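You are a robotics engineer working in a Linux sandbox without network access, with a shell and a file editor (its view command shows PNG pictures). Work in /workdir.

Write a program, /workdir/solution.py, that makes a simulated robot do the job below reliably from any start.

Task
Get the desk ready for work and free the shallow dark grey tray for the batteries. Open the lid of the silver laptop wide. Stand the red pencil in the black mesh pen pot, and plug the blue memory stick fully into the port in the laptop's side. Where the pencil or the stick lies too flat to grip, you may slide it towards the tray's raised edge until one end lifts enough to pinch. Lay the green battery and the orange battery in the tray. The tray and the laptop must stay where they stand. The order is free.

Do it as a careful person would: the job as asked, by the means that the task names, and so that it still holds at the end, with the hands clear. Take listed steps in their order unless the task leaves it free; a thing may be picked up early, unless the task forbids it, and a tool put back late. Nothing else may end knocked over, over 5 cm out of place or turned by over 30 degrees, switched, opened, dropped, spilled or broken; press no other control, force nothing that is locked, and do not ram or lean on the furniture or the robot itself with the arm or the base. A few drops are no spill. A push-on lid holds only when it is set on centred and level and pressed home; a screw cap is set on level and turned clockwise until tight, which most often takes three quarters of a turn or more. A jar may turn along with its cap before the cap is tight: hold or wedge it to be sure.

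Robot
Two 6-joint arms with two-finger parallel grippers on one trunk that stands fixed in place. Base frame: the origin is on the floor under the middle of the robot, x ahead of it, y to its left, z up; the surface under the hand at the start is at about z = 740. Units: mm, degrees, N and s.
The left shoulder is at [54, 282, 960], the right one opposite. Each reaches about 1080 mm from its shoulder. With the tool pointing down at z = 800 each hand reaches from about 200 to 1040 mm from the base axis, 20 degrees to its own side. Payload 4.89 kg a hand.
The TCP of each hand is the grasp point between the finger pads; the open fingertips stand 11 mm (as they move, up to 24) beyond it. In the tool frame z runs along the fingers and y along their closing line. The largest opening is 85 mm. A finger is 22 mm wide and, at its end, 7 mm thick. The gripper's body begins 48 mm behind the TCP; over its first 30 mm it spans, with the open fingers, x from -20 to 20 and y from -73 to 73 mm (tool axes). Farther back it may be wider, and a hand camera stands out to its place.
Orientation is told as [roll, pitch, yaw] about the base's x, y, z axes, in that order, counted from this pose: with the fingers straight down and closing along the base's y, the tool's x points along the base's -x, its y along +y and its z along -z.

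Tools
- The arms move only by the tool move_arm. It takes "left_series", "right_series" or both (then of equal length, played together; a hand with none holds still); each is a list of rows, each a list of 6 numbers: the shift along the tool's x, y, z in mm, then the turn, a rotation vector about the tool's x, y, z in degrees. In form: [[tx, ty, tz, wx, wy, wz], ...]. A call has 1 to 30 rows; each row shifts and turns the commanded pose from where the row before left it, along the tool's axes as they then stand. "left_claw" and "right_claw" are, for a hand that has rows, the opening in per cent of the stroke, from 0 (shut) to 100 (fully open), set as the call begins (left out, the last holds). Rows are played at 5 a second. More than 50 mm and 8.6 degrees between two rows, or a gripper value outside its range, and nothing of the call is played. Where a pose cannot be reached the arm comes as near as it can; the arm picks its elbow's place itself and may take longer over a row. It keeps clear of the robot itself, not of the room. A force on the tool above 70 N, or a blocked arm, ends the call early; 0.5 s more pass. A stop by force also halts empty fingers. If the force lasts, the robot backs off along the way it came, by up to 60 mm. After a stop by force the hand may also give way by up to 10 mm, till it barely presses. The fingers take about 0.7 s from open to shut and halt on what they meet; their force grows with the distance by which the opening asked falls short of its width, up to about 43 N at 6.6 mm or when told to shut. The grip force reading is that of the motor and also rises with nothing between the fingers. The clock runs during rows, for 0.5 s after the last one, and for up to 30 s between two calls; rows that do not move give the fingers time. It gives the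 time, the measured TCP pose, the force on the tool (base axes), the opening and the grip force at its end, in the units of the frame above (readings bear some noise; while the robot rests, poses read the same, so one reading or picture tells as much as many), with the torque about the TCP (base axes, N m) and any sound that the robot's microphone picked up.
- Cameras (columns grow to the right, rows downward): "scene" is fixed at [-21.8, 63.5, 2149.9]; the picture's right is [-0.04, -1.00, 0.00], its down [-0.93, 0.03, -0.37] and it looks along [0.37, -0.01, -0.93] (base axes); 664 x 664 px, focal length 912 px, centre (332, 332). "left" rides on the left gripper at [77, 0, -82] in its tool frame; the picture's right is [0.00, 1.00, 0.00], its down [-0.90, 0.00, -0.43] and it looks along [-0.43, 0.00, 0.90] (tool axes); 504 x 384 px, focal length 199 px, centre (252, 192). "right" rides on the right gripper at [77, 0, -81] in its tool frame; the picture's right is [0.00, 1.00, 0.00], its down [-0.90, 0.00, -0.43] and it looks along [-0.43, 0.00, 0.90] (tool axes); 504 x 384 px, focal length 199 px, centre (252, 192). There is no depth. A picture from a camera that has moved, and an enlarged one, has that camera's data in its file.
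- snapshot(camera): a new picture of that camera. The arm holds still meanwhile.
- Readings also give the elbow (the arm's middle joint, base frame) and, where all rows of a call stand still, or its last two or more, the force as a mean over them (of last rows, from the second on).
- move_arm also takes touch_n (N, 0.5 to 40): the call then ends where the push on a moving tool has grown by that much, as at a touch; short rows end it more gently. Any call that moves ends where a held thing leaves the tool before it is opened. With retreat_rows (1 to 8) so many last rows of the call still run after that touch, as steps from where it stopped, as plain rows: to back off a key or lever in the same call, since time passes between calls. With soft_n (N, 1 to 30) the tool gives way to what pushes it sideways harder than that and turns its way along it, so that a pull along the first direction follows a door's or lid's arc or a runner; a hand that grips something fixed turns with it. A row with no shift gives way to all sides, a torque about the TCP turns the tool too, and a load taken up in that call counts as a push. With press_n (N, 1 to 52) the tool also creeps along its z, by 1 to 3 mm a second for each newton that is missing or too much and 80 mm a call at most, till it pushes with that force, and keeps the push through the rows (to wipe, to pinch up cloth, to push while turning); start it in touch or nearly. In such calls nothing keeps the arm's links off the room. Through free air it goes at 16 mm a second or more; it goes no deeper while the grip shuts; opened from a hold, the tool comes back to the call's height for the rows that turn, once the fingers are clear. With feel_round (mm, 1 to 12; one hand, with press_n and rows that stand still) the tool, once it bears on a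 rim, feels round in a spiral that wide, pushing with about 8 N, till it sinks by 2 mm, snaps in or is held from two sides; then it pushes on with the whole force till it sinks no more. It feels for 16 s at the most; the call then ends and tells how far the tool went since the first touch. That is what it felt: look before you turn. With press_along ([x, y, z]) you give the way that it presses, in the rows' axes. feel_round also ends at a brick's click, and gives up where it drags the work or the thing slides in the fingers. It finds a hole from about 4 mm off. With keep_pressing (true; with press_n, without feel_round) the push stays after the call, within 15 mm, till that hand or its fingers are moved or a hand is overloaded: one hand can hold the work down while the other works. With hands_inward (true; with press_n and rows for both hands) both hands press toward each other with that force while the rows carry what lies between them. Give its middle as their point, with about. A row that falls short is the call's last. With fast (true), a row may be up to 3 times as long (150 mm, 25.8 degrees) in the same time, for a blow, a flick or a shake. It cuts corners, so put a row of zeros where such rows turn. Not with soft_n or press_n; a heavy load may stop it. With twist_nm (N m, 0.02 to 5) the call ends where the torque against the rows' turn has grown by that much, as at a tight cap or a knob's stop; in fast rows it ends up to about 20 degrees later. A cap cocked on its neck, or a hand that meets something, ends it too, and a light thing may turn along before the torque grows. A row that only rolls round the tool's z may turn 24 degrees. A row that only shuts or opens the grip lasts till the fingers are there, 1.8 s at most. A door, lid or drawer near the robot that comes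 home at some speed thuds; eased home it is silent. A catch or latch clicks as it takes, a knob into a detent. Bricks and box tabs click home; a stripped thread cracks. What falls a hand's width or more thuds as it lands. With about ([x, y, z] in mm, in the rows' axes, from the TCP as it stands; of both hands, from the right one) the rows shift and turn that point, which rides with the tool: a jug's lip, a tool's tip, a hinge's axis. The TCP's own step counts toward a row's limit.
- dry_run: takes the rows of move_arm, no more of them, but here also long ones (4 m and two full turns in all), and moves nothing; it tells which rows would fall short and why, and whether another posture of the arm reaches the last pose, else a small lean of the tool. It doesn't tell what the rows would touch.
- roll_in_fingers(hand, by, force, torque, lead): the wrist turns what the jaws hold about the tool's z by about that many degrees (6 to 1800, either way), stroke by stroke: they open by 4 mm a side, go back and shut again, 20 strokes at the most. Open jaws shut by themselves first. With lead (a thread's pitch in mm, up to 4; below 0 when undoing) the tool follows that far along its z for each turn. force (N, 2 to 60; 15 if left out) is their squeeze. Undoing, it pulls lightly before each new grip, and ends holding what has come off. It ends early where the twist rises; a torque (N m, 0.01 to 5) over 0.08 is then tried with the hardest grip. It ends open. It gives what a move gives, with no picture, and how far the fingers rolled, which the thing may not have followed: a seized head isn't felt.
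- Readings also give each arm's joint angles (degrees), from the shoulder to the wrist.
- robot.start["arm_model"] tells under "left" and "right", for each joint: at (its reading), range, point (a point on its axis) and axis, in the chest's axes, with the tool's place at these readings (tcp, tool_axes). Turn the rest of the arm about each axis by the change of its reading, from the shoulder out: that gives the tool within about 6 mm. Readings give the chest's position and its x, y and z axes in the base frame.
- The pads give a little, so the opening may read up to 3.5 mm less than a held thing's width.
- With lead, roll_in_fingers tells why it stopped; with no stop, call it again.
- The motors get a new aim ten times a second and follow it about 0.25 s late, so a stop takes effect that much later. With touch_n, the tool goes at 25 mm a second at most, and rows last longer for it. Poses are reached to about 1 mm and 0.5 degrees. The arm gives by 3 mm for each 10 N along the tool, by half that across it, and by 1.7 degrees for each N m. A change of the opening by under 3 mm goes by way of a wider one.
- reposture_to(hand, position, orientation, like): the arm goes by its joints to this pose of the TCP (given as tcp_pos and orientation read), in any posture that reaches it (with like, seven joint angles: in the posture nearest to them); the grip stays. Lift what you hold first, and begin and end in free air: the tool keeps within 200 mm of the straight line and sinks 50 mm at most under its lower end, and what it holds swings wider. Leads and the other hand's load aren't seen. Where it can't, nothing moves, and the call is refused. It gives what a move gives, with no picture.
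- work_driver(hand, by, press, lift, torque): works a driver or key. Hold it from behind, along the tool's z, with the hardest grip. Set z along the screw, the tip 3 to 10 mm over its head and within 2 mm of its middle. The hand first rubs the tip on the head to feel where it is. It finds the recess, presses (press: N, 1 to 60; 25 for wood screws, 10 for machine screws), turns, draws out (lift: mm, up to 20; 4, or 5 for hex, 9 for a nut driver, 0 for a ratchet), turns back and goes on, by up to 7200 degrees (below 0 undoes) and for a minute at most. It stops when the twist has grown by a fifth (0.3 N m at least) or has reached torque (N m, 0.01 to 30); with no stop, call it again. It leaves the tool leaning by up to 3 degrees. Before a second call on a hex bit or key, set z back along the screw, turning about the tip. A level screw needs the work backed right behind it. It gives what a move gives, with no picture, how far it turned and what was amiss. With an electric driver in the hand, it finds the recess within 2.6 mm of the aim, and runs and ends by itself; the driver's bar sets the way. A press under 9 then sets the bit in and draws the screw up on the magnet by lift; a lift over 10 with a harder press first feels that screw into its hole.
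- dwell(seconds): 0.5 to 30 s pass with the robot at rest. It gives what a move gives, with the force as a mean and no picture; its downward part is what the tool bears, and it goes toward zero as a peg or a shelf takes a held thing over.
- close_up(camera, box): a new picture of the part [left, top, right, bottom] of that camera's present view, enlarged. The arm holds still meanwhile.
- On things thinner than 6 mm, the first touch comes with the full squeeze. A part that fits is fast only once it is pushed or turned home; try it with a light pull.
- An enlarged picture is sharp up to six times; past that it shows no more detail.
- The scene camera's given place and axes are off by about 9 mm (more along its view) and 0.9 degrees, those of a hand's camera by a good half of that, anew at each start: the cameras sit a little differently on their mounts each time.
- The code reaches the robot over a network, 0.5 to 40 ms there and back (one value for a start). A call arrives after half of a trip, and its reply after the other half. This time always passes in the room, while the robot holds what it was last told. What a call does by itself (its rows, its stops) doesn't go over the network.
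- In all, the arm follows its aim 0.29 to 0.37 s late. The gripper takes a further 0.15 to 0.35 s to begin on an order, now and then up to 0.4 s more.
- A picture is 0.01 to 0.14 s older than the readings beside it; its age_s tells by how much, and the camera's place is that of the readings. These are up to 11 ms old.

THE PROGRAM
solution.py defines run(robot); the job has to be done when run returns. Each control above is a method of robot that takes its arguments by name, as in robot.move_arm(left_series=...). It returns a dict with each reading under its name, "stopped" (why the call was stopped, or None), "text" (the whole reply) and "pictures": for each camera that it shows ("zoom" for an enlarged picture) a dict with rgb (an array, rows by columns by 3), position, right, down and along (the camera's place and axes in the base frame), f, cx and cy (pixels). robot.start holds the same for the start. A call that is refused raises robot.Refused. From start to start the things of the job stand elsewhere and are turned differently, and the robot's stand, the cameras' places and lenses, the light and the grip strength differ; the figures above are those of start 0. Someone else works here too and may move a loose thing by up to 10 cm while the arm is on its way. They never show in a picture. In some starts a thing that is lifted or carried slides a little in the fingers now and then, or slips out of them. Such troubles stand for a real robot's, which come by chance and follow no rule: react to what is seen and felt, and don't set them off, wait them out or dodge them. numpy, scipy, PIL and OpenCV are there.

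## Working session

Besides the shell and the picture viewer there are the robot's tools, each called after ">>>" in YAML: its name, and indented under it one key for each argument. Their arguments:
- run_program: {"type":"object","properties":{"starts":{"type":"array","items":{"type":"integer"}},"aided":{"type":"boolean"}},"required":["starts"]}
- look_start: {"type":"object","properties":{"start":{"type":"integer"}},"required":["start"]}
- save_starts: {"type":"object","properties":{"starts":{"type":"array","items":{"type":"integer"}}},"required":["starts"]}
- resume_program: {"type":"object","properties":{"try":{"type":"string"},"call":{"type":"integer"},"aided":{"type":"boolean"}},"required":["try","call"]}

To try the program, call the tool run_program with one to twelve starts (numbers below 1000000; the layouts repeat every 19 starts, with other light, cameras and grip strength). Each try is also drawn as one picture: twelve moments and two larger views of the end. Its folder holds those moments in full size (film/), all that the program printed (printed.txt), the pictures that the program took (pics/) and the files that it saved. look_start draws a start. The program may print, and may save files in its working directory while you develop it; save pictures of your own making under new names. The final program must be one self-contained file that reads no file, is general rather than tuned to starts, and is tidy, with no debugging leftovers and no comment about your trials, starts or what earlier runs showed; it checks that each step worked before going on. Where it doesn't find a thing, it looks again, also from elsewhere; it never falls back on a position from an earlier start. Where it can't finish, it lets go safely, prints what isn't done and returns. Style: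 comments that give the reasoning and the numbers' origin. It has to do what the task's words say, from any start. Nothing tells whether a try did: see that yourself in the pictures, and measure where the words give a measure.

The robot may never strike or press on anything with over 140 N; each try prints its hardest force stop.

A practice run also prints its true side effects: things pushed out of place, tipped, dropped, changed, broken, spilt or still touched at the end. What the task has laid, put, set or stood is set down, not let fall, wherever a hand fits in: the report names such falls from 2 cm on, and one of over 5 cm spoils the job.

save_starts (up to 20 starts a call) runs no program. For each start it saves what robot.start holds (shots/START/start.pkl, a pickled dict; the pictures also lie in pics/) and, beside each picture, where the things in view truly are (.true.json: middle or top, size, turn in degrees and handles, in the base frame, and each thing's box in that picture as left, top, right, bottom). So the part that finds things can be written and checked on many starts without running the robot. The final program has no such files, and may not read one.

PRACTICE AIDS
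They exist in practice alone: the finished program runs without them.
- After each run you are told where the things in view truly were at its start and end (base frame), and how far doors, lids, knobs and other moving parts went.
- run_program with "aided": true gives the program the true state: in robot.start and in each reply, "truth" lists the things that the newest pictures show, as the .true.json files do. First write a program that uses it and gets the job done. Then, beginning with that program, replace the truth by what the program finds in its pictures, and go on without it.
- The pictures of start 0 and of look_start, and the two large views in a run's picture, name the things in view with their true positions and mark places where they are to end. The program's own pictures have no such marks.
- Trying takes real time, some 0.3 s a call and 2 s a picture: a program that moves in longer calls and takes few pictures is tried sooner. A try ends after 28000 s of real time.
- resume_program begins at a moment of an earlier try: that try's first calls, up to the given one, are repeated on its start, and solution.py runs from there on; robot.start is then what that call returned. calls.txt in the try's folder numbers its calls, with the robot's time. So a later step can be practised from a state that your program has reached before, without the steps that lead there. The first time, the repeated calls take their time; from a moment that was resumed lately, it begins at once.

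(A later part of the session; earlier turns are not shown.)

>>> run_program:
  starts: [7,12]
  aided: true

```text
start 7: the program ran to its end; ended at 902 s after 406 calls; force stops 0; side effects: cell tray was pushed out of place; stick is still touched; picture: runs/029_start7/film.png
truly, at the start (base frame, mm): laptop lid middle [490.0, 255.0, 805.0], turned to 24.4 degrees (shut 0.0, open 130.0); pencil middle [516.0, -174.0, 744.0], turned 180.0 degrees; pen pot middle [592.0, -308.0, 789.0], turned 18.0 degrees; memory stick middle [440.0, -121.0, 747.0], turned 90.0 degrees; laptop middle [478.0, 254.0, 746.0], turned 8.0 degrees; rechargeable battery middle [335.0, -366.0, 747.0], turned 34.0 degrees; battery tray top [440.0, -100.0, 744.0], turned -90.0 degrees; rechargeable battery middle [416.0, -293.0, 747.0], turned 82.0 degrees; curved monitor middle [765.0, -121.0, 1043.0], turned to 0.0 degrees (shut -3.0, open 14.0); interface output knob middle [775.0, 162.0, 791.0], turned to 170.0 degrees (shut 0.0, open 270.0); interface line knob middle [733.0, 166.0, 760.0], turned to 100.0 degrees (shut 0.0, open 270.0); interface gain knob middle [721.0, 210.0, 760.0], turned to 0.0 degrees (shut 0.0, open 270.0); laptop trackpad middle [412.0, 250.0, 751.0], slid to -0.0 (shut 0.0, open 1.0); audio interface middle [782.0, 200.0, 762.0], turned -76.0 degrees
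truly, at the end (base frame, mm): laptop lid middle [490.0, 255.0, 805.0], turned to 24.4 degrees (shut 0.0, open 130.0); pencil middle [522.0, -227.0, 744.0], turned -169.0 degrees; pen pot middle [592.0, -308.0, 789.0], turned 18.0 degrees; memory stick middle [513.0, -149.0, 772.0], turned -40.0 degrees; laptop middle [478.0, 254.0, 746.0], turned 8.0 degrees; rechargeable battery middle [335.0, -366.0, 747.0], turned 34.0 degrees; battery tray top [515.0, -149.0, 744.0], turned -90.0 degrees; rechargeable battery middle [416.0, -293.0, 747.0], turned 82.0 degrees; battery tray middle [515.0, -149.0, 744.0], turned -90.0 degrees; monitor stand middle [783.0, -118.0, 925.0], turned -89.0 degrees; curved monitor middle [765.0, -121.0, 1043.0], turned to 0.0 degrees (shut -3.0, open 14.0); interface line knob middle [733.0, 166.0, 760.0], turned to 100.0 degrees (shut 0.0, open 270.0); interface output knob middle [775.0, 162.0, 791.0], turned to 170.0 degrees (shut 0.0, open 270.0); laptop trackpad middle [412.0, 250.0, 751.0], slid to -0.0 (shut 0.0, open 1.0); interface gain knob middle [721.0, 210.0, 760.0], turned to 0.0 degrees (shut 0.0, open 270.0); amplifier signal lead middle [932.0, -256.0, 744.0]
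truly, parts that move: laptop lid turns from 0 (shut) to 130 (open) degrees: 24.4 at the start, 24.4 to 24.4 on the way, 24.4 at the end; curved monitor turns from -3 (shut) to 14 (open) degrees: 0 at the start, 0 to 0 on the way, 0 at the end; interface output knob turns from 0 (shut) to 270 (open) degrees: 170 at the start, 170 to 170 on the way, 170 at the end; interface line knob turns from 0 (shut) to 270 (open) degrees: 100 at the start, 100 to 100 on the way, 100 at the end; interface gain knob turns from 0 (shut) to 270 (open) degrees: 0 at the start, 0 to 0 on the way, 0 at the end; laptop trackpad slides from 0 (shut) to 1 (open) mm: -0 at the start, -0 to -0 on the way, -0 at the end; left mouse button slides from 0 (shut) to 1 (open) mm: -0 at the start, -0 to -0 on the way, -0 at the end; right mouse button slides from 0 (shut) to 1 (open) mm: -0 at the start, -0 to -0 on the way, -0 at the end
 -91.0), ('recharg', [-23.0, -192.0, 7.0], 82.0)]
    no room to grip the memory stick
     tray [15. -0.] stick est [14. 35.]
   picked w17.0/25.0 tilt 0 17.1 [-6.   0.  21.5]
('s', -22, -30, 80)
   planted [('memory ', [-7.0, -30.0, 7.0], 22.0), ('recharg', [-104.0, -265.0, 7.0], 34.0), ('battery', [16.0, 0.0, 4.0], -91.0), ('recharg', [-23.0, -192.0, 7.0], 82.0)]
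    no room to grip the memory stick
     tray [16. -1.] stick est [-12. -32.]
    no room to grip the memory stick
     tray [23. -1.] stick est [ -9. -32.]
    no room to grip the memory stick
     tray [31. -3.] stick est [ -7. -33.]
   picked w17.0/25.0 tilt 30 16.8 [ 0.2  0.  27.6]
('s', 0, 55, 0)
   planted [('memory ', [37.0, 52.0, 7.0], -95.0), ('recharg', [-104.0, -265.0, 7.0], 34.0), ('battery', [36.0, -3.0, 4.0], -88.0), ('recharg', [-23.0, -192.0, 7.0], 82.0)]
    no room to grip the memory stick
     tray [36. -4.] stick est [ 1. 45.]
    no room to grip the memory stick
     tray [ 35. -14.] stick est [ 2. 44.]
    no room to grip the memory stick
     tray [ 35. -24.] stick est [ 2. 43.]
    no room to grip the memory stick
     tray [ 36. -32.] stick est [ 2. 41.]
Trying to test: gave up.
('s', 12, 42, -135)
    no room to grip the memory stick
     tray [ 37. -39.] stick est [ 1. 35.]
   picked w17.0/25.0 tilt 0 17.3 [-6.  0. 22.]
   planted [('memory ', [49.0, -6.0, 7.0], -132.0), ('recharg', [-104.0, -265.0, 7.0], 34.0), ('battery', [38.0, -48.0, 4.0], -89.0), ('recharg', [-23.0, -192.0, 7.0], 82.0)]
   picked w17.0/25.0 tilt 15 16.7 [-10.8   0.   21.4]
('s', -26, 0, 90)
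   planted [('memory ', [12.0, -46.0, 7.0], -1.0), ('recharg', [-104.0, -265.0, 7.0], 34.0), ('battery', [37.0, -49.0, 4.0], -89.0), ('recharg', [-23.0, -192.0, 7.0], 82.0)]
    no room to grip the memory stick
     tray [ 37. -49.] stick est [-14.   4.]
    no room to grip the memory stick
     tray [ 44. -49.] stick est [-11.   4.]
    no room to grip the memory stick
     tray [ 53. -48.] stick est [-9.  4.]
    no room to grip the memory stick
     tray [ 61. -48.] stick est [-6.  5.]
Trying to test: gave up.
('s', 0, 0, 90)
    a finger came down on something beside the memory stick
     tray [ 68. -48.] stick est [-3.  5.]
   picked w17.0/25.0 tilt 0 16.9 [-6.   0.  21.3]
   planted [('memory ', [75.0, -48.0, 7.0], -4.0), ('recharg', [-104.0, -265.0, 7.0], 34.0), ('battery', [76.0, -48.0, 4.0], -90.0), ('recharg', [-23.0, -192.0, 7.0], 82.0)]
   picked w17.0/29.0 tilt 0 17.0 [-6.   0.  21.2]
time 902.3

start 12: the program ran to its end; ended at 793 s after 332 calls; force stops 0; side effects: cell tray was pushed out of place; stick is still touched; picture: runs/029_start12/film.png
truly, at the start (base frame, mm): laptop lid middle [490.0, 305.0, 805.0], turned to 24.4 degrees (shut 0.0, open 130.0); pencil middle [490.0, 38.0, 744.0], turned 139.0 degrees; pen pot middle [578.0, -129.0, 789.0], turned 33.0 degrees; memory stick middle [440.0, -71.0, 747.0], turned 90.0 degrees; laptop middle [478.0, 304.0, 746.0], turned 8.0 degrees; rechargeable battery middle [493.0, -333.0, 747.0], turned 84.0 degrees; battery tray top [440.0, -50.0, 744.0], turned -90.0 degrees; rechargeable battery middle [327.0, -168.0, 747.0], turned -102.0 degrees; curved monitor middle [765.0, -70.0, 1043.0], turned to 0.0 degrees (shut -3.0, open 14.0); monitor stand middle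 [783.0, -68.0, 925.0], turned -89.0 degrees; battery tray middle [440.0, -50.0, 744.0], turned -90.0 degrees
truly, at the end (base frame, mm): laptop lid middle [490.0, 305.0, 805.0], turned to 24.4 degrees (shut 0.0, open 130.0); pencil middle [494.0, 43.0, 744.0], turned 140.0 degrees; pen pot middle [579.0, -129.0, 789.0], turned 34.0 degrees; memory stick middle [506.0, -67.0, 772.0], turned 174.0 degrees; laptop middle [478.0, 304.0, 746.0], turned 8.0 degrees; rechargeable battery middle [493.0, -333.0, 747.0], turned 84.0 degrees; battery tray top [505.0, -73.0, 744.0], turned -94.0 degrees; rechargeable battery middle [327.0, -168.0, 747.0], turned -102.0 degrees; battery tray middle [505.0, -73.0, 744.0], turned -94.0 degrees; monitor stand middle [783.0, -68.0, 925.0], turned -89.0 degrees; interface line knob middle [733.0, 216.0, 760.0], turned to 100.0 degrees (shut 0.0, open 270.0); curved monitor middle [765.0, -70.0, 1043.0], turned to 0.0 degrees (shut -3.0, open 14.0); laptop trackpad middle [412.0, 300.0, 751.0], slid to -0.0 (shut 0.0, open 1.0); interface gain knob middle [721.0, 261.0, 760.0], turned to 0.0 degrees (shut 0.0, open 270.0); audio interface middle [782.0, 250.0, 762.0], turned -76.0 degrees
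truly, parts that move: laptop lid turns from 0 (shut) to 130 (open) degrees: 24.4 at the start, 24.4 to 24.4 on the way, 24.4 at the end; curved monitor turns from -3 (shut) to 14 (open) degrees: 0 at the start, 0 to 0 on the way, 0 at the end; laptop trackpad slides from 0 (shut) to 1 (open) mm: -0 at the start, -0 to -0 on the way, -0 at the end; interface line knob turns from 0 (shut) to 270 (open) degrees: 100 at the start, 100 to 100 on the way, 100 at the end; interface gain knob turns from 0 (shut) to 270 (open) degrees: 0 at the start, 0 to 0 on the way, 0 at the end; interface output knob turns from 0 (shut) to 270 (open) degrees: 170 at the start, 170 to 170 on the way, 170 at the end; left mouse button slides from 0 (shut) to 1 (open) mm: -0 at the start, -0 to -0 on the way, -0 at the end; right mouse button slides from 0 (shut) to 1 (open) mm: -0 at the start, -0 to -0 on the way, -0 at the end
 -102.0)]
    no room to grip the memory stick
     tray [ 1. -1.] stick est [-8. 25.]
    no room to grip the memory stick
     tray [11. -1.] stick est [-5. 24.]
   picked w17.0/25.0 tilt 0 17.1 [-6.   0.  21.2]
('s', 26, 35, 90)
   planted [('memory ', [46.0, 32.0, 7.0], -162.0), ('recharg', [53.0, -284.0, 7.0], 84.0), ('battery', [19.0, -1.0, 4.0], -93.0), ('recharg', [-113.0, -119.0, 7.0], -102.0)]
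    no room to grip the memory stick
     tray [20. -1.] stick est [15. 34.]
   picked w17.0/25.0 tilt 0 17.1 [-6.  0. 21.]
('s', -22, -30, 80)
   planted [('memory ', [-3.0, -30.0, 7.0], 22.0), ('recharg', [53.0, -284.0, 7.0], 84.0), ('battery', [19.0, -1.0, 4.0], -93.0), ('recharg', [-113.0, -119.0, 7.0], -102.0)]
    no room to grip the memory stick
     tray [20. -1.] stick est [-11. -31.]
    no room to grip the memory stick
     tray [27. -4.] stick est [ -8. -32.]
   picked w17.0/25.0 tilt 0 17.0 [-6.   0.  21.2]
('s', 0, 55, 0)
   planted [('memory ', [33.0, 53.0, 7.0], -94.0), ('recharg', [53.0, -284.0, 7.0], 84.0), ('battery', [31.0, -0.0, 4.0], -92.0), ('recharg', [-113.0, -119.0, 7.0], -102.0)]
    no room to grip the memory stick
     tray [30. -0.] stick est [ 3. 42.]
    no room to grip the memory stick
     tray [31. -7.] stick est [ 2. 38.]
    no room to grip the memory stick
     tray [ 31. -15.] stick est [ 4. 34.]
   picked w17.0/25.0 tilt 0 17.0 [-6.   0.  21.2]
('s', 12, 42, -135)
   planted [('memory ', [43.0, 21.0, 7.0], -130.0), ('recharg', [53.0, -284.0, 7.0], 84.0), ('battery', [32.0, -21.0, 4.0], -91.0), ('recharg', [-113.0, -119.0, 7.0], -102.0)]
   picked w17.0/25.0 tilt 15 17.0 [-10.8   0.   21.9]
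('s', -26, 0, 90)
   planted [('memory ', [6.0, -18.0, 7.0], -3.0), ('recharg', [53.0, -284.0, 7.0], 84.0), ('battery', [32.0, -21.0, 4.0], -91.0), ('recharg', [-113.0, -119.0, 7.0], -102.0)]
    no room to grip the memory stick
     tray [ 32. -21.] stick est [-14.   3.]
    no room to grip the memory stick
     tray [ 42. -21.] stick est [-13.   3.]
    no room to grip the memory stick
     tray [ 52. -21.] stick est [-11.   3.]
    no room to grip the memory stick
     tray [ 61. -22.] stick est [-9.  3.]
Trying to test: gave up.
('s', 0, 0, 90)
   picked w17.0/25.0 tilt 15 16.9 [-8.9  0.  21.8]
   planted [('memory ', [66.0, -24.0, 7.0], 140.0), ('recharg', [53.0, -284.0, 7.0], 84.0), ('battery', [66.0, -24.0, 4.0], -94.0), ('recharg', [-113.0, -119.0, 7.0], -102.0)]
   picked w17.0/29.0 tilt 15 17.2 [ 4.6  0.  25.1]
time 793.4
```

```bash
cd /workdir; ls dev; cat build.sh 2>/dev/null || cat dev/build.sh; wc -l dev/p*.py; ls runs | tail -20
```

```text
an1.py
an2.py
an3.py
an4.py
an5.py
an6.py
an7.py
an8.py
base0.py
build.sh
ds.py
hook.py
hook_drop.py
hook_hem.py
hook_pivot.py
hook_prof.py
lib.py
mont.py
mounts.pkl
mounts_old.pkl
mv.py
old
old017
old025
p1_core.py
p3_bars.py
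p4_outlines.py
p5_scene.py
p6_work.py
rl.py
t1.py
t10.py
t11.py
t12.py
t13.py
t14.py
t15.py
t16.py
t17.py
t18.py
t2.py
t20.py
t21.py
t22.py
t23.py
t24.py
t25.py
t26.py
t27.py
t28.py
t3.py
t4.py
t5.py
t6.py
t7.py
t8.py
t9.py
#!/bin/bash
cd /workdir
cat dev/p[0-9]_*.py > dev/lib.py
if [ -n "$1" ]; then cat dev/lib.py "$1" > solution.py; else cp dev/lib.py solution.py; fi
  328 dev/p1_core.py
  130 dev/p3_bars.py
  188 dev/p4_outlines.py
  350 dev/p5_scene.py
  647 dev/p6_work.py
 1643 total
023_start0
023_start10
023_start15
023_start5
023_start7
023_start9
024_start10
024_start3
025_start0
025_start15
025_start5
025_start7
025_start9
026_start12
026_start7
027_start12
027_start7
028_start12
029_start12
029_start7
```

```bash
cd /workdir; cat dev/p6_work.py
```

```text
# ----------------------------------------------------------------- the work

SURE, LIKELY = 0.55, 0.3     # scores: things in plain view reach 0.55 to 0.9, look-alikes 0.35
LID_AIM, LID_WIDE = 113.5, 108.0     # a few degrees more and the lid would reach the monitor
TOUCH = 3.0                  # N; ten times the force reading's noise
FAINT = 0.45                 # the slot's contrast: 1.3 to 2 when free, 0.7 half hid, 0.2 covered
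SHUT = 3.0                   # mm; empty fingers read less, the thinnest thing 4 or more
CARRY = 25.0                 # mm a row with a thing in hand: if it slips, it doesn't roll far

# Places to look from, as (x, y from the tray; height; yaw). The first of each
# arm takes in its whole side of the desk; the rest see round what may be in the way.
VANTAGES = {
    "right": [(20, -70, 1220, 0), (70, -260, 1060, 0), (70, 60, 1060, 0),
              (90, -130, 1040, 90), (-20, -130, 1040, -90)],
    "left": [(10, 350, 1220, 0), (20, 540, 1060, 0), (-20, 200, 1060, 0)],
}
# To calibrate, likewise: far and near, and at both ends of a base line, tell
# the camera's shift from its turn. Fingertips at 890 clear all that is on the desk.
CALIBRATION = [(0, -100, 1160, 0), (20, 130, 900, 0), (20, -130, 900, 0), (-100, 10, 900, 90),
               (100, 10, 900, 90), (100, -10, 900, -90), (-100, -10, 900, -90)]


class Work:
    """The five jobs, and the looking, fetching and laying down that they share."""

    def __init__(self, robot):
        self.left, self.right = Arm(robot, "left"), Arm(robot, "right")
        self.scene = Scene()
        self.troubles = (Trouble, robot.Refused)
        self.plugged = False
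        self.watched = None        # the pot's place as the left hand last saw it
        self.jobs = {
            "keep the tray where it stood": (self.put_tray_back, self.scene.tray_in_place),
            "open the laptop's lid": (self.open_lid, lambda: min(self.scene.lids) >= LID_WIDE),
            "plug in the memory stick": (self.plug_in, lambda: self.plugged),
            "lay the green battery in the tray":
                (lambda: self.lay_in_tray(GREEN), lambda: self.scene.lies_in_tray(GREEN)),
            "lay the orange battery in the tray":
                (lambda: self.lay_in_tray(ORANGE), lambda: self.scene.lies_in_tray(ORANGE)),
            "stand the pencil in the pot": (self.stand_pencil, lambda: self.scene.pencil_stands),
        }

    def undone(self):
        return [name for name, (_, done) in self.jobs.items() if not done()]

    # ------------------------------------------------------------- moving

    def travel(self, arm, goal, opening=None, without=()):
        balls = hand_balls(arm.opening if opening is None else max(opening, arm.opening))
        if arm.holds:
            balls = np.vstack([balls, bar_balls(arm.holds, arm.held)])
        if self.scene.foot is None:      # nothing is known yet, and all poses are high up
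            poses = arm.swing(arm.aim, goal)
        else:
            poses = route(self.scene, arm, goal, balls, without)
        arm.go(*poses, opening=opening, step=CARRY if arm.holds else 48.0, rest=2)

    def park(self, arm):
        """High up before its own shoulder, an arm is out of the other's way and can watch it."""
        rest = Pose(np.array([400.0, 1.1 * arm.base[1], 1230.0]),
                    axes(roll=np.copysign(40, -arm.base[1])))
        if np.linalg.norm(arm.aim.p - rest.p) > 5:
            self.travel(arm, rest, opening=STROKE)

    def take_turn(self, arm):
        self.park(self.left if arm is self.right else self.right)

    def look_from(self, arm, place):
        x, y, z, yaw = place
        self.travel(arm, at_height(Pose(self.scene.origin.p + [x, y, 0], axes(yaw=yaw)), z), STROKE)

    def feel(self, arm, pose, way, before, beyond):
        """Creep along the way through the pose; how far past it something was touched."""
        arm.go(shifted(pose, -before * way))
        if arm.move([shifted(pose, beyond * way)], step=1.2, touch=TOUCH):
            return None
        self.check_hold(arm)
        return float((arm.pose.p - pose.p) @ way)

    # ------------------------------------------------------------ looking

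    def get_bearings(self):
        """Find the tray, calibrate both cameras on it, then find what stays put."""
        scene = self.scene
        self.park(self.left)
        for y in (-190.0, -400.0, 50.0):
            self.travel(self.right, Pose(np.array([450.0, y, 1200.0]), axes()))
            scene.tray, score = fit_tray(self.right.panorama(), (450, y), (250, 350))
            if score >= SURE:
                break
        else:
            raise Trouble("the tray was not found")
        scene.origin = scene.tray
        for arm in (self.left, self.right):
            self.calibrate(arm)
            if arm is self.left:
                self.find_laptop()
        for place in VANTAGES["right"]:
            self.look_from(self.right, place)
            view = self.right.panorama()
            self.note_tray(view, 24)
            foot, score = fit_foot(view, scene.tray.p + [250, 0, 0], 140)
            if score >= LIKELY:
                scene.foot, scene.origin = foot, scene.tray
                return
        raise Trouble("the monitor's foot was not found")

    def calibrate(self, arm):
        """The outline fits well only once the scale is right, so it is done in rounds."""
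        self.take_turn(arm)
        centre, views = self.scene.tray.p, []
        for place in CALIBRATION:
            self.look_from(arm, place)
            views.append(arm.look(centre, zoom=2.0))
        for least in (0.3, 0.5, 0.7):
            fits = [(view, *fit_tray(view.correct(arm.mount), centre, 12)) for view in views]
            sightings = [(view, tray.p + UP * TRAY[2]) for view, tray, score in fits
                         if score >= least]
            if len(sightings) < 5:
                raise Trouble(f"the {arm.side} camera could not make out the tray")
            arm.mount = mount_error(sightings)

    def find_laptop(self):
        """The laptop with its lid low, anywhere before the left arm."""
        for place in VANTAGES["left"]:
            self.look_from(self.left, place)
            guesses = lattice(*around(self.left.pose.p, 144, 24), np.arange(-30, 31, 7.5),
                              [16, 26, 36])
            laptop, lid, score = fit_laptop(self.left.panorama(), guesses, lid_faces_up=True)
            if score >= 0.45:
                self.scene.laptop, self.scene.lids = laptop, [lid]
                return
        raise Trouble("the laptop was not found")

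    def note_lid(self):
        """The lid's angle, whatever it has become; its edge moves most as seen from above it."""
        scene, arm, fits = self.scene, self.left, []
        self.take_turn(arm)
        known = [*around(scene.laptop.p, 8, 8), [bearing(scene.laptop.R[:, 0])]]
        for place in ([100, 0, 510], [70, -120, 480], [0, 0, 480]):
            self.travel(arm, compose(scene.laptop, Pose(np.array(place), axes())), STROKE)
            view = arm.look()
            fits += [fit_laptop(view, lattice(*known, np.arange(14, 45, 3)), lid_faces_up=True),
                     fit_laptop(view, lattice(*known, np.arange(45, 125, 3)), lid_faces_up=False)]
            laptop, lid, score = max(fits, key=lambda fit: fit[2])
            if score >= 0.45:
                break
        if score < 0.38:
            raise Trouble("the laptop's lid could not be made out")
        scene.lids = [lid]
        if np.linalg.norm(laptop.p - scene.laptop.p) > 8:     # the first fit is the finer one
            scene.laptop = laptop

    def note_tray(self, view, reach):
        tray, score = fit_tray(view, self.scene.tray.p, reach)
        if score >= 0.7:
            self.scene.tray = tray

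    def note_pot(self, view, centre, reach):
        pot, score = fit_pot(view, centre, reach)
        if score >= SURE:
            self.scene.pot = pot
        return score >= SURE

    def locate(self, view, kind, centre, reach, like=None):
        """A bar's pose and score; where it lies on something, it is that much nearer."""
        level = DESK + kind.height / 2
        frame = Pose(np.array([*centre[:2], level]), np.eye(3) if like is None else like.R)
        bar, score = fit_bar(view, kind, frame, reach, any_way=like is None)
        level += self.scene.ground(bar.p) - DESK
        return Pose(view.on_level(view.pixels(bar.p), level), bar.R), score

    def survey(self, *wanted):
        """Note where everything is; look from elsewhere till the wanted things are seen."""
        scene, scores = self.scene, {}
        away = [STICK] * self.plugged + [PENCIL] * scene.pencil_stands
        loose = [kind for kind in BARS if kind not in away]
        for kind in wanted:
            scene.bars.pop(kind, None)
        pot_seen = False
        for arm in (self.right, self.left):
            for place in VANTAGES[arm.side]:
                self.take_turn(arm)
                self.look_from(arm, place)
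                view = self.hide_lid(arm.panorama())
                self.note_tray(view, 108)
                centre = np.array([scene.origin.p[0] + 50, arm.pose.p[1]])
                pot_seen = pot_seen or self.note_pot(view, centre, (240, 360))
                for kind in loose:
                    if scores.get(kind, 0) < SURE:
                        bar, score = self.locate(view, kind, centre, (200, 330))
                        if score > scores.get(kind, LIKELY if kind in wanted else 0.45):
                            scene.bars[kind], scores[kind] = bar, score
                if pot_seen and all(scores.get(kind, 0) >= SURE for kind in wanted):
                    return
        for kind in wanted:
            if kind not in scene.bars:
                raise Trouble(f"the {kind.name} was not found")

    def hide_lid(self, view):
        """What the laptop's screen shows must not be taken for a thing."""
        laptop = self.scene.laptop
        known = np.array([[*laptop.p[:2], bearing(laptop.R[:, 0]), max(self.scene.lids)]])
        corners = on_lid(rectangle(LAPTOP), known, 0.0)[0]
        if ((corners - view.p) @ view.R[:, 2] > 30).all():
            cv2.fillConvexPoly(view.rgb, view.pixels(corners).astype(np.int32), (90, 90, 90))
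        return view

    def look_closely(self, arm, kind):
        """Measure a bar and its neighbours from just above it."""
        scene = self.scene
        below = arm.pose.p + (HOVER + 20) * arm.pose.R[:, 2]
        view = self.hide_lid(arm.look(below, zoom=2.2))
        self.note_tray(view, 24)
        for other, known in list(scene.bars.items()):
            # Only a survey shows both of the pencil's ends.
            bar, score = self.locate(view, other, below, 110, known if other is PENCIL else None)
            if other is kind and score < 0.4:
                raise Trouble(f"the {kind.name} is no longer where it was seen")
            if other is kind or score >= SURE:
                scene.bars[other] = bar
        known = scene.bars[kind]
        bar, score = self.locate(view, kind, known.p, 10, known)
        if score >= 0.4:
            scene.bars[kind] = bar
        if kind is STICK and compose(inverse(scene.laptop), bar).p[1] > LAPTOP[1] / 2:
            points = clutter(view, scene.laptop, scene.bars[kind])
            scene.clutter = KDTree(points) if len(points) else None

    def note_held(self, arm, view=None):
        """Follow a slide along the pads by the picture; gives the bar's pose as seen."""
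        expected = compose(arm.pose, arm.held)
        view = view or arm.look(expected.p, zoom=1.0 if arm.holds is PENCIL else 3.0)
        seen, score = fit_bar(view, arm.holds, expected, 30)
        if score < LIKELY:
            return None
        slide = unit(np.cross(arm.pose.R[:, 1], expected.R[:, 2]))
        slide *= slide @ (seen.p - expected.p)
        arm.held = shifted(arm.held, arm.pose.R.T @ slide)
        return seen

    # ------------------------------------------------ fetching and laying

    def check_hold(self, arm):
        if arm.holds and arm.opening < SHUT:
            kind, arm.holds = arm.holds, None
            raise Trouble(f"the {kind.name} slipped out of the fingers")

    def pick(self, arm, kind, first=(0, 0, 0)):
        """Take a bar that a survey has found, shift it first if need be, and lift it by 25 mm."""
        scene = self.scene
        self.take_turn(arm)
        grip = choose_grip(scene, arm, kind)
        for _ in range(3):
            self.travel(arm, backed(grip.pose, HOVER), grip.opening)
            self.look_closely(arm, kind)
            grip, before = choose_grip(scene, arm, kind), grip
            if (np.linalg.norm(grip.pose.p - before.pose.p) < 15
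                    and np.trace(before.pose.R.T @ grip.pose.R) > 2.9):
                break
        else:
            self.travel(arm, backed(grip.pose, HOVER), grip.opening)
        arm.go(backed(grip.pose, HOVER), backed(grip.pose, 30), opening=grip.opening, rest=2)

        # A last look, since it may have been moved while the hand came down.
        bar, way = scene.bars[kind], grip.pose.R[:, 2]
        tips = grip.pose.p + 20 * way
        view = arm.look(tips, zoom=1.5 if kind is PENCIL else 3.0)
        seen, score = self.locate(view, kind, bar.p, 20, bar)
        off = (tips - seen.p) @ seen.R - (tips - bar.p) @ bar.R
        if score < 0.25 or abs(off[1]) > 4 or np.linalg.norm(seen.p - bar.p) > 15:
            raise Trouble(f"the {kind.name} is no longer where it was seen")

        # Open fingers are shorter than shut ones, so they touch the ground farther on.
        # On the laptop they keep off it, since a touch might press a key.
        spare = 1.0 / -way[2] + tip_reach(grip.width) - tip_reach(grip.opening)
        if scene.on_laptop(bar.p):
            depth = -1.0
        else:
            depth = self.feel(arm, backed(grip.pose, -spare), way, before=9, beyond=5) or 0.0
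        if depth < (-2.5 if kind is STICK else -4.5):     # higher up, the pads would ride over it
            raise NoRoom(f"a finger came down on something beside the {kind.name}")
        pose = backed(grip.pose, -depth)
        arm.settle(pose)
        arm.grip(0)
        if not grip.width - 4.5 < arm.opening < grip.width + 2.5:
            width = arm.opening
            arm.grip(grip.opening)
            raise Trouble(f"the fingers shut to {width:.0f} mm on the {kind.name}")
        held = compose(inverse(grip.pose), scene.bars.pop(kind))
        held.p[1] = 0.0                  # the fingers have centred it
        arm.holds, arm.held = kind, shifted(held, [0, 0, (pose.p - arm.pose.p) @ way])
        if np.any(first):
            arm.go(shifted(pose, first), step=1.5)
        arm.go(backed(arm.aim, 25), step=10)
        self.check_hold(arm)

    def lay(self, arm, beds, room):
        """Lower the held bar onto the best of the beds till it touches, and let go."""
        scene, kind = self.scene, arm.holds
< truncated lines 303-332 >
...if arm.holds is not STICK else self.scene.origin.p + [0, 120, 0]
            self.lay(arm, desk_beds(self.scene, arm.holds, np.array([*near[:2], DESK])), 45.0)

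    def let_go(self, arm):
        """The last resort: straight down till the thing bears on something, and open."""
        if arm.holds:
            arm.move([at_height(arm.aim, DESK)], step=5, touch=TOUCH)
            arm.holds = None
            arm.grip(arm.opening + 15)
            arm.go(shifted(arm.aim, UP * 60))

    # ----------------------------------------------------------- the jobs

    def open_lid(self):
        if len(self.scene.lids) == 1:
            self.push_lid()
        self.note_lid()
        if self.scene.lids[0] < LID_WIDE:
            raise Trouble(f"the lid stands at {self.scene.lids[0]:.0f} degrees")

    def push_lid(self):
        """Shut fingers reach under the lid's edge and push it along its arc.

        They point 35 degrees down and 35 to the left, with the camera below,
        so that the hand stays clear of the lid from the first to the last.
        They push near its middle, lest the laptop turn.
        """
        scene, arm = self.scene, self.right
        self.take_turn(arm)
        R = pointing(turn(UP, 35) @ turn([0, 1, 0], 35) @ heading(0), -UP)

        def under(radius, angle, y=-50.0):
            tips = HINGE + turn([0, 1, 0], angle) @ [-radius, y, 0.0]
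            return compose(scene.laptop, Pose(tips - tip_reach(0) * R[:, 2], R))

        entry = max(scene.lids[0] - 11, 8.0)     # 43 mm below the lid, for the knuckles to pass
        # Low and from the right, since higher up the wrist would meet the left arm.
        way_in = under(265, entry, y=-190.0), under(265, entry)
        self.travel(arm, way_in[0], opening=0)
        arm.go(way_in[1])
        if not arm.move([under(226, entry)], touch=5.0):
            arm.go(*reversed(way_in))
            return
        # The hinge takes 5 to 7 N; more than 12 means that the lid has met something.
        arm.move([under(226, angle) for angle in np.linspace(entry, LID_AIM, 20)], touch=12.0)
        tips = compose(inverse(scene.laptop), backed(arm.pose, -tip_reach(0))).p - HINGE
        scene.lids.append(np.degrees(np.arctan2(tips[2], -tips[0])))      # if it came along
        arm.go(shifted(arm.aim, -60 * scene.laptop.R[:, 0]))

    def put_tray_back(self):
        """The tray is light; should anything have nudged it, it is drawn back by its floor."""
        scene, arm = self.scene, self.right
        self.survey()
        if scene.tray_in_place():
            return
        shift, level = scene.origin.p - scene.tray.p, TRAY_FLOOR + tip_reach(0)
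        spots = [(compose(scene.tray, Pose(np.array([x, y, level]), axes(yaw=yaw))),
                  np.hypot(x, y) / 20)
                 for x, y, yaw in lattice(*around((0, 0), (16, 48), 8), [0, 90, 180, 270])]
        # At the far end it is raised above the tray's own walls, which will have come along.
        pose = best_of(spots, lambda one: rating(scene, arm, [one, shifted(one, shift + 25 * UP)],
                                                 hand_balls(0), 8.0), enough=8.0, worth=2)
        if pose is None:
            raise Trouble("no room for the fingertips in the tray")
        self.take_turn(arm)
        self.travel(arm, backed(pose, 30), opening=0)
        self.drag(arm, pose, shift)
        scene.tray = shifted(scene.tray, shift)
        self.survey()

    def lay_in_tray(self, kind):
        self.survey(kind)
        if not self.scene.lies_in_tray(kind):
            self.pick(self.right, kind)
            self.lay(self.right, tray_beds(self.scene, kind), 7.0)
            self.survey(kind)

    def plug_in(self):
        """Carry the stick to the port; lay it down there and grip anew if it sits badly."""
        scene, arm = self.scene, self.left
        self.survey(STICK)
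        port = compose(scene.laptop, Pose(PORT, turn(UP, -90)))     # its x points into the port
        # Bare desk before the port; behind it lie the laptop's lead and other things.
        beds = [(compose(port, Pose(np.array([-out, -60, STICK.height / 2 - PORT[2]]), np.eye(3))),
                 out / 20) for out in (50, 60)]
        for _ in range(5):
            # Should it sit in the port after all, a straight lift would raise the laptop.
            at_port = np.linalg.norm(scene.bars[STICK].p - port.p) < STICK.length / 2 + 6
            try:
                self.pick(arm, STICK, first=-6 * at_port * port.R[:, 0])
            except NoRoom:
                self.slide_free(arm)
                continue
            from_behind = arm.held.R[0, 0] < -0.99 and arm.held.p[0] < 0
            snapped_at = self.push_home(arm, port) if from_behind else None
            if snapped_at is None:
                self.lay(arm, beds, 7.0)
            elif self.leave_in_port(arm, snapped_at):
                self.plugged = True
                return
        raise Trouble("the stick did not snap into the port")

    def slide_free(self, arm):
        """Bring the stick out from where the fingers don't fit beside it."""
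        scene = self.scene
        stick = scene.bars[STICK]
        if scene.on_laptop(stick.p):
            raise Trouble("the stick lies hemmed in on the laptop, which must not be pressed")
        on_top = UP * (STICK.height / 2 + tip_reach(0))
        pose = max((Pose(stick.p + on_top, pointing(-UP, stick.R @ heading(spin)))
                    for spin in (180, 0)),
                   key=lambda one: rating(scene, arm, [one], hand_balls(0), 3.0, [STICK]))
        self.travel(arm, backed(pose, HOVER), opening=0)
        self.look_closely(arm, STICK)
        stick = scene.bars[STICK]
        if scene.ground(stick.p) == DESK:
            shift = choose_slide(scene)
            self.drag(arm, Pose(stick.p + on_top, pose.R), shift)
        else:
            shift = self.push_off_wall(arm, pose.R)
        scene.bars[STICK] = shifted(stick, shift)

    def push_off_wall(self, arm, R):
        """Shift the stick towards the tray's middle; pressing on it would take the tray along.

        It stands 2 mm above the rim: too little to grip, but enough to push on. Moves
        err by more, so the arm stands still and the back of an opening finger pushes.
        """
        scene, gap, stroke = self.scene, 3.0, 15.0
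        stick = scene.bars[STICK]
        inward = stick.R[:, 1] * np.copysign(1, (scene.tray.p - stick.p) @ stick.R[:, 1])
        pose = at_height(Pose(stick.p - (STICK.width / 2 + gap + 7) * inward, R),
                         DESK + TRAY_RIM + 0.7 + tip_reach(12))       # at 12 they are longest
        if rating(scene, arm, [pose], hand_balls(2 * stroke, stroke), 1.0, [STICK]) < 0:
            raise Trouble("the stick can be neither gripped nor pushed free")
        arm.go(backed(pose, 30))
        self.feel(arm, pose, -UP, before=9, beyond=0)
        arm.settle(pose, within=(2.0, 2.0, 0.25))
        arm.grip(2 * stroke)
        arm.go(backed(pose, 30))
        return (stroke - gap) * inward

    def push_home(self, arm, port):
        """Line the held stick up and push; gives the port's pose as seen, once it snaps in."""
        way, across = port.R[:, 0], port.R[:, 1]

        def short_of_home(by, above):
            stick = shifted(port, above * UP - (STICK.length / 2 + by) * way)
            return compose(stick, inverse(arm.held))

        # From 20 mm out the port is in view; 7 mm up, the fingers pass over what lies behind.
        self.travel(arm, short_of_home(20, 7))
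        for higher in (0.0, 1.0, -1.0):
            for _ in range(2):
                arm.settle(short_of_home(20, 7))
                view = arm.look(port.p - 34 * way + 5 * UP, zoom=4.0)
                before = arm.held
                stick = self.note_held(arm, view)
                slot, contrast = fit_port(view, port)
                if stick is None or contrast < 2 * FAINT:
                    return None
                # Stick and slot are in one picture, so the camera's error cancels.
                bias = (stick.p - compose(arm.pose, arm.held).p) @ across
                port, change = Pose(slot - bias * across, port.R), slot - bias * across - port.p
                print("   port", np.round(change @ port.R, 1), "bias", round(bias, 1), "slid",
                      np.round(arm.held.p - before.p, 1), "c", round(contrast, 2))
                if abs(change @ across) < 2:
                    break
            # It may have slid down the pads, so its height is felt on the desk.
            # By half its thickness, and a push would only lever it out of them.
            on_desk = short_of_home(10, STICK.height / 2 - PORT[2])
            depth = self.feel(arm, on_desk, -UP, before=9.5, beyond=3) or 0.0
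            arm.held = shifted(arm.held, [0, 0, -depth])
            if depth < -STICK.height / 2:
                print("   sank", depth)
                return None
            arm.settle(short_of_home(10, higher))
            arm.move([short_of_home(-8, higher)], step=0.8, touch=7.0)
            self.check_hold(arm)
            print("   push", higher, "sank", depth,
                  np.round((arm.pose.p - short_of_home(0, higher).p) @ port.R, 1))
            if "snap" in arm.text:
                return port
            arm.go(shifted(arm.aim, -10 * way), step=3)
            arm.go(shifted(arm.aim, 7 * UP))
        return None

    def leave_in_port(self, arm, port):
        """Let go of the stick; whether it stays, as shown by its covering the slot."""
        way = port.R[:, 0]
        # The port gives it up to a pull of 4 N, so the hand leans on it while it opens.
        for _ in range(4):
            if arm.force @ way < -2.5:
                break
            arm.go(shifted(arm.aim, 0.5 * way), rest=3)
            print("   lean", np.round(arm.force @ port.R, 1))
        arm.holds = None
        arm.grip(arm.opening + 9)
        arm.go(backed(arm.aim, 45), step=15, rest=2)
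        home = shifted(port, -way * STICK.length / 2)
        view = arm.look(home.p, zoom=4.0)
        seen, score = fit_bar(view, STICK, home, 15)
        print("   gap", round((home.p - seen.p) @ way, 1), round(score, 2), fit_port(view, port)[1])
        if score < LIKELY:
            raise Trouble("the stick is not at the port")
        if np.linalg.norm(seen.p - home.p) < 3.5 and fit_port(view, port)[1] < FAINT:
            return True
        self.scene.bars[STICK] = at_height(seen, DESK + STICK.height / 2)
        return False

    def stand_pencil(self):
        scene, arm = self.scene, self.right
        self.survey(PENCIL)
        if scene.pot is None:
            raise Trouble("the pot was not found")
        self.take_turn(arm)
        self.watched = None
        self.pot_moved()
        self.pick(arm, PENCIL)
        try:
            self.lower_pencil(arm)
        except Trouble as trouble:
            if arm.opening >= SHUT:
                raise
            print(f"Seeing where the pencil went: {trouble}.")     # it may be in the pot
        arm.holds = None
        arm.grip(RELEASE)
        arm.go(backed(arm.aim, RETREAT))
        arm.go(shifted(arm.aim, 60 * UP))
        scene.pencil_stands = True               # assumed, to steer clear of it, till seen
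        self.note_pencil()

    def lower_pencil(self, arm):
        """Slide the pencil into the pot along its own length till it bears on the floor."""
        self.note_held(arm)
        for _ in range(4):
            pose, out = choose_stand(self.scene, arm, arm.held)
            entry = shifted(pose, ENTRY * out)
            self.travel(arm, entry)
            if self.pot_moved():
                continue
            free = arm.move([shifted(pose, 25 * out)], step=5, touch=TOUCH)
            self.check_hold(arm)
            depth = self.feel(arm, pose, -out, before=25, beyond=16) if free else None
            print("   depth", depth)
            if not self.pot_moved() and depth is not None:
                return
            arm.go(entry, step=CARRY)
        raise Trouble("the pencil did not reach the pot's floor")

    def pot_moved(self):
        """The parked left hand watches the pot, which the right one cannot see past itself.

        From so far off, only a change of 15 mm or more is sure; the pot's width allows for less.
        """
        scene, before = self.scene, self.watched
        view = self.left.look(scene.pot.p + UP * POT_HEIGHT / 2, zoom=3.0)
        pot, score = fit_pot(view, scene.pot.p, 110)
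        if score < 0.42:
            return False
        if before is None:
            self.watched = pot.p
        elif np.linalg.norm(pot.p - before) >= 15:
            self.watched, scene.pot = pot.p, shifted(scene.pot, pot.p - before)
            return True
        return False

    def note_pencil(self):
        """Whether the pencil stands in the pot, as seen from at least two sides."""
        scene, arm, views = self.scene, self.right, []
        for place in VANTAGES["right"]:
            self.look_from(arm, place)
            views.append(arm.look(scene.pot.p + POT_HEIGHT * UP, zoom=2.0))
            self.note_pot(views[-1], scene.pot.p, 110)
            if len(views) > 1 and pencil_in_pot(views, scene.pot) > 0.6:
                return
        scene.pencil_stands = False
        raise Trouble("the pencil is not in the pot")

    def review(self):
        """A last look at what might have been disturbed since it was put in place."""
        self.survey(*(kind for kind in (GREEN, ORANGE) if self.scene.lies_in_tray(kind)))
        if self.scene.pencil_stands:
            self.note_pencil()

    def attempt(self, name, step):
        """Whether the step went through; after trouble, the hands are made free again."""
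        try:
            step()
            return True
        except self.troubles as trouble:
            print(f"Trying to {name}: {trouble}.")
        for arm in (self.left, self.right):
            for remedy in (self.recover, self.recover, self.let_go):
                try:
                    remedy(arm)
                    break
                except self.troubles as trouble:
                    print(f"Trying to free the {arm.side} hand: {trouble}.")
        return False


def run(robot):
    work = Work(robot)
    if any(work.attempt("get my bearings", work.get_bearings) for _ in range(2)):
        # A job that has failed three times waits for the others, which may be in its way.
        failures = dict.fromkeys(work.jobs, 0)
        while todo := [name for name in work.undone() if failures[name] < 6]:
            name = min(todo, key=lambda name: failures[name] // 3)
            work.attempt(name, work.jobs[name][0])
            failures[name] += 1
            if not work.undone():
                work.attempt("review the work", work.review)
    for arm in (work.left, work.right):
        work.attempt("draw back", lambda: work.park(arm))
    print("Not done: " + "; ".join(work.undone()) + "." if work.undone() else "All done.")
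```

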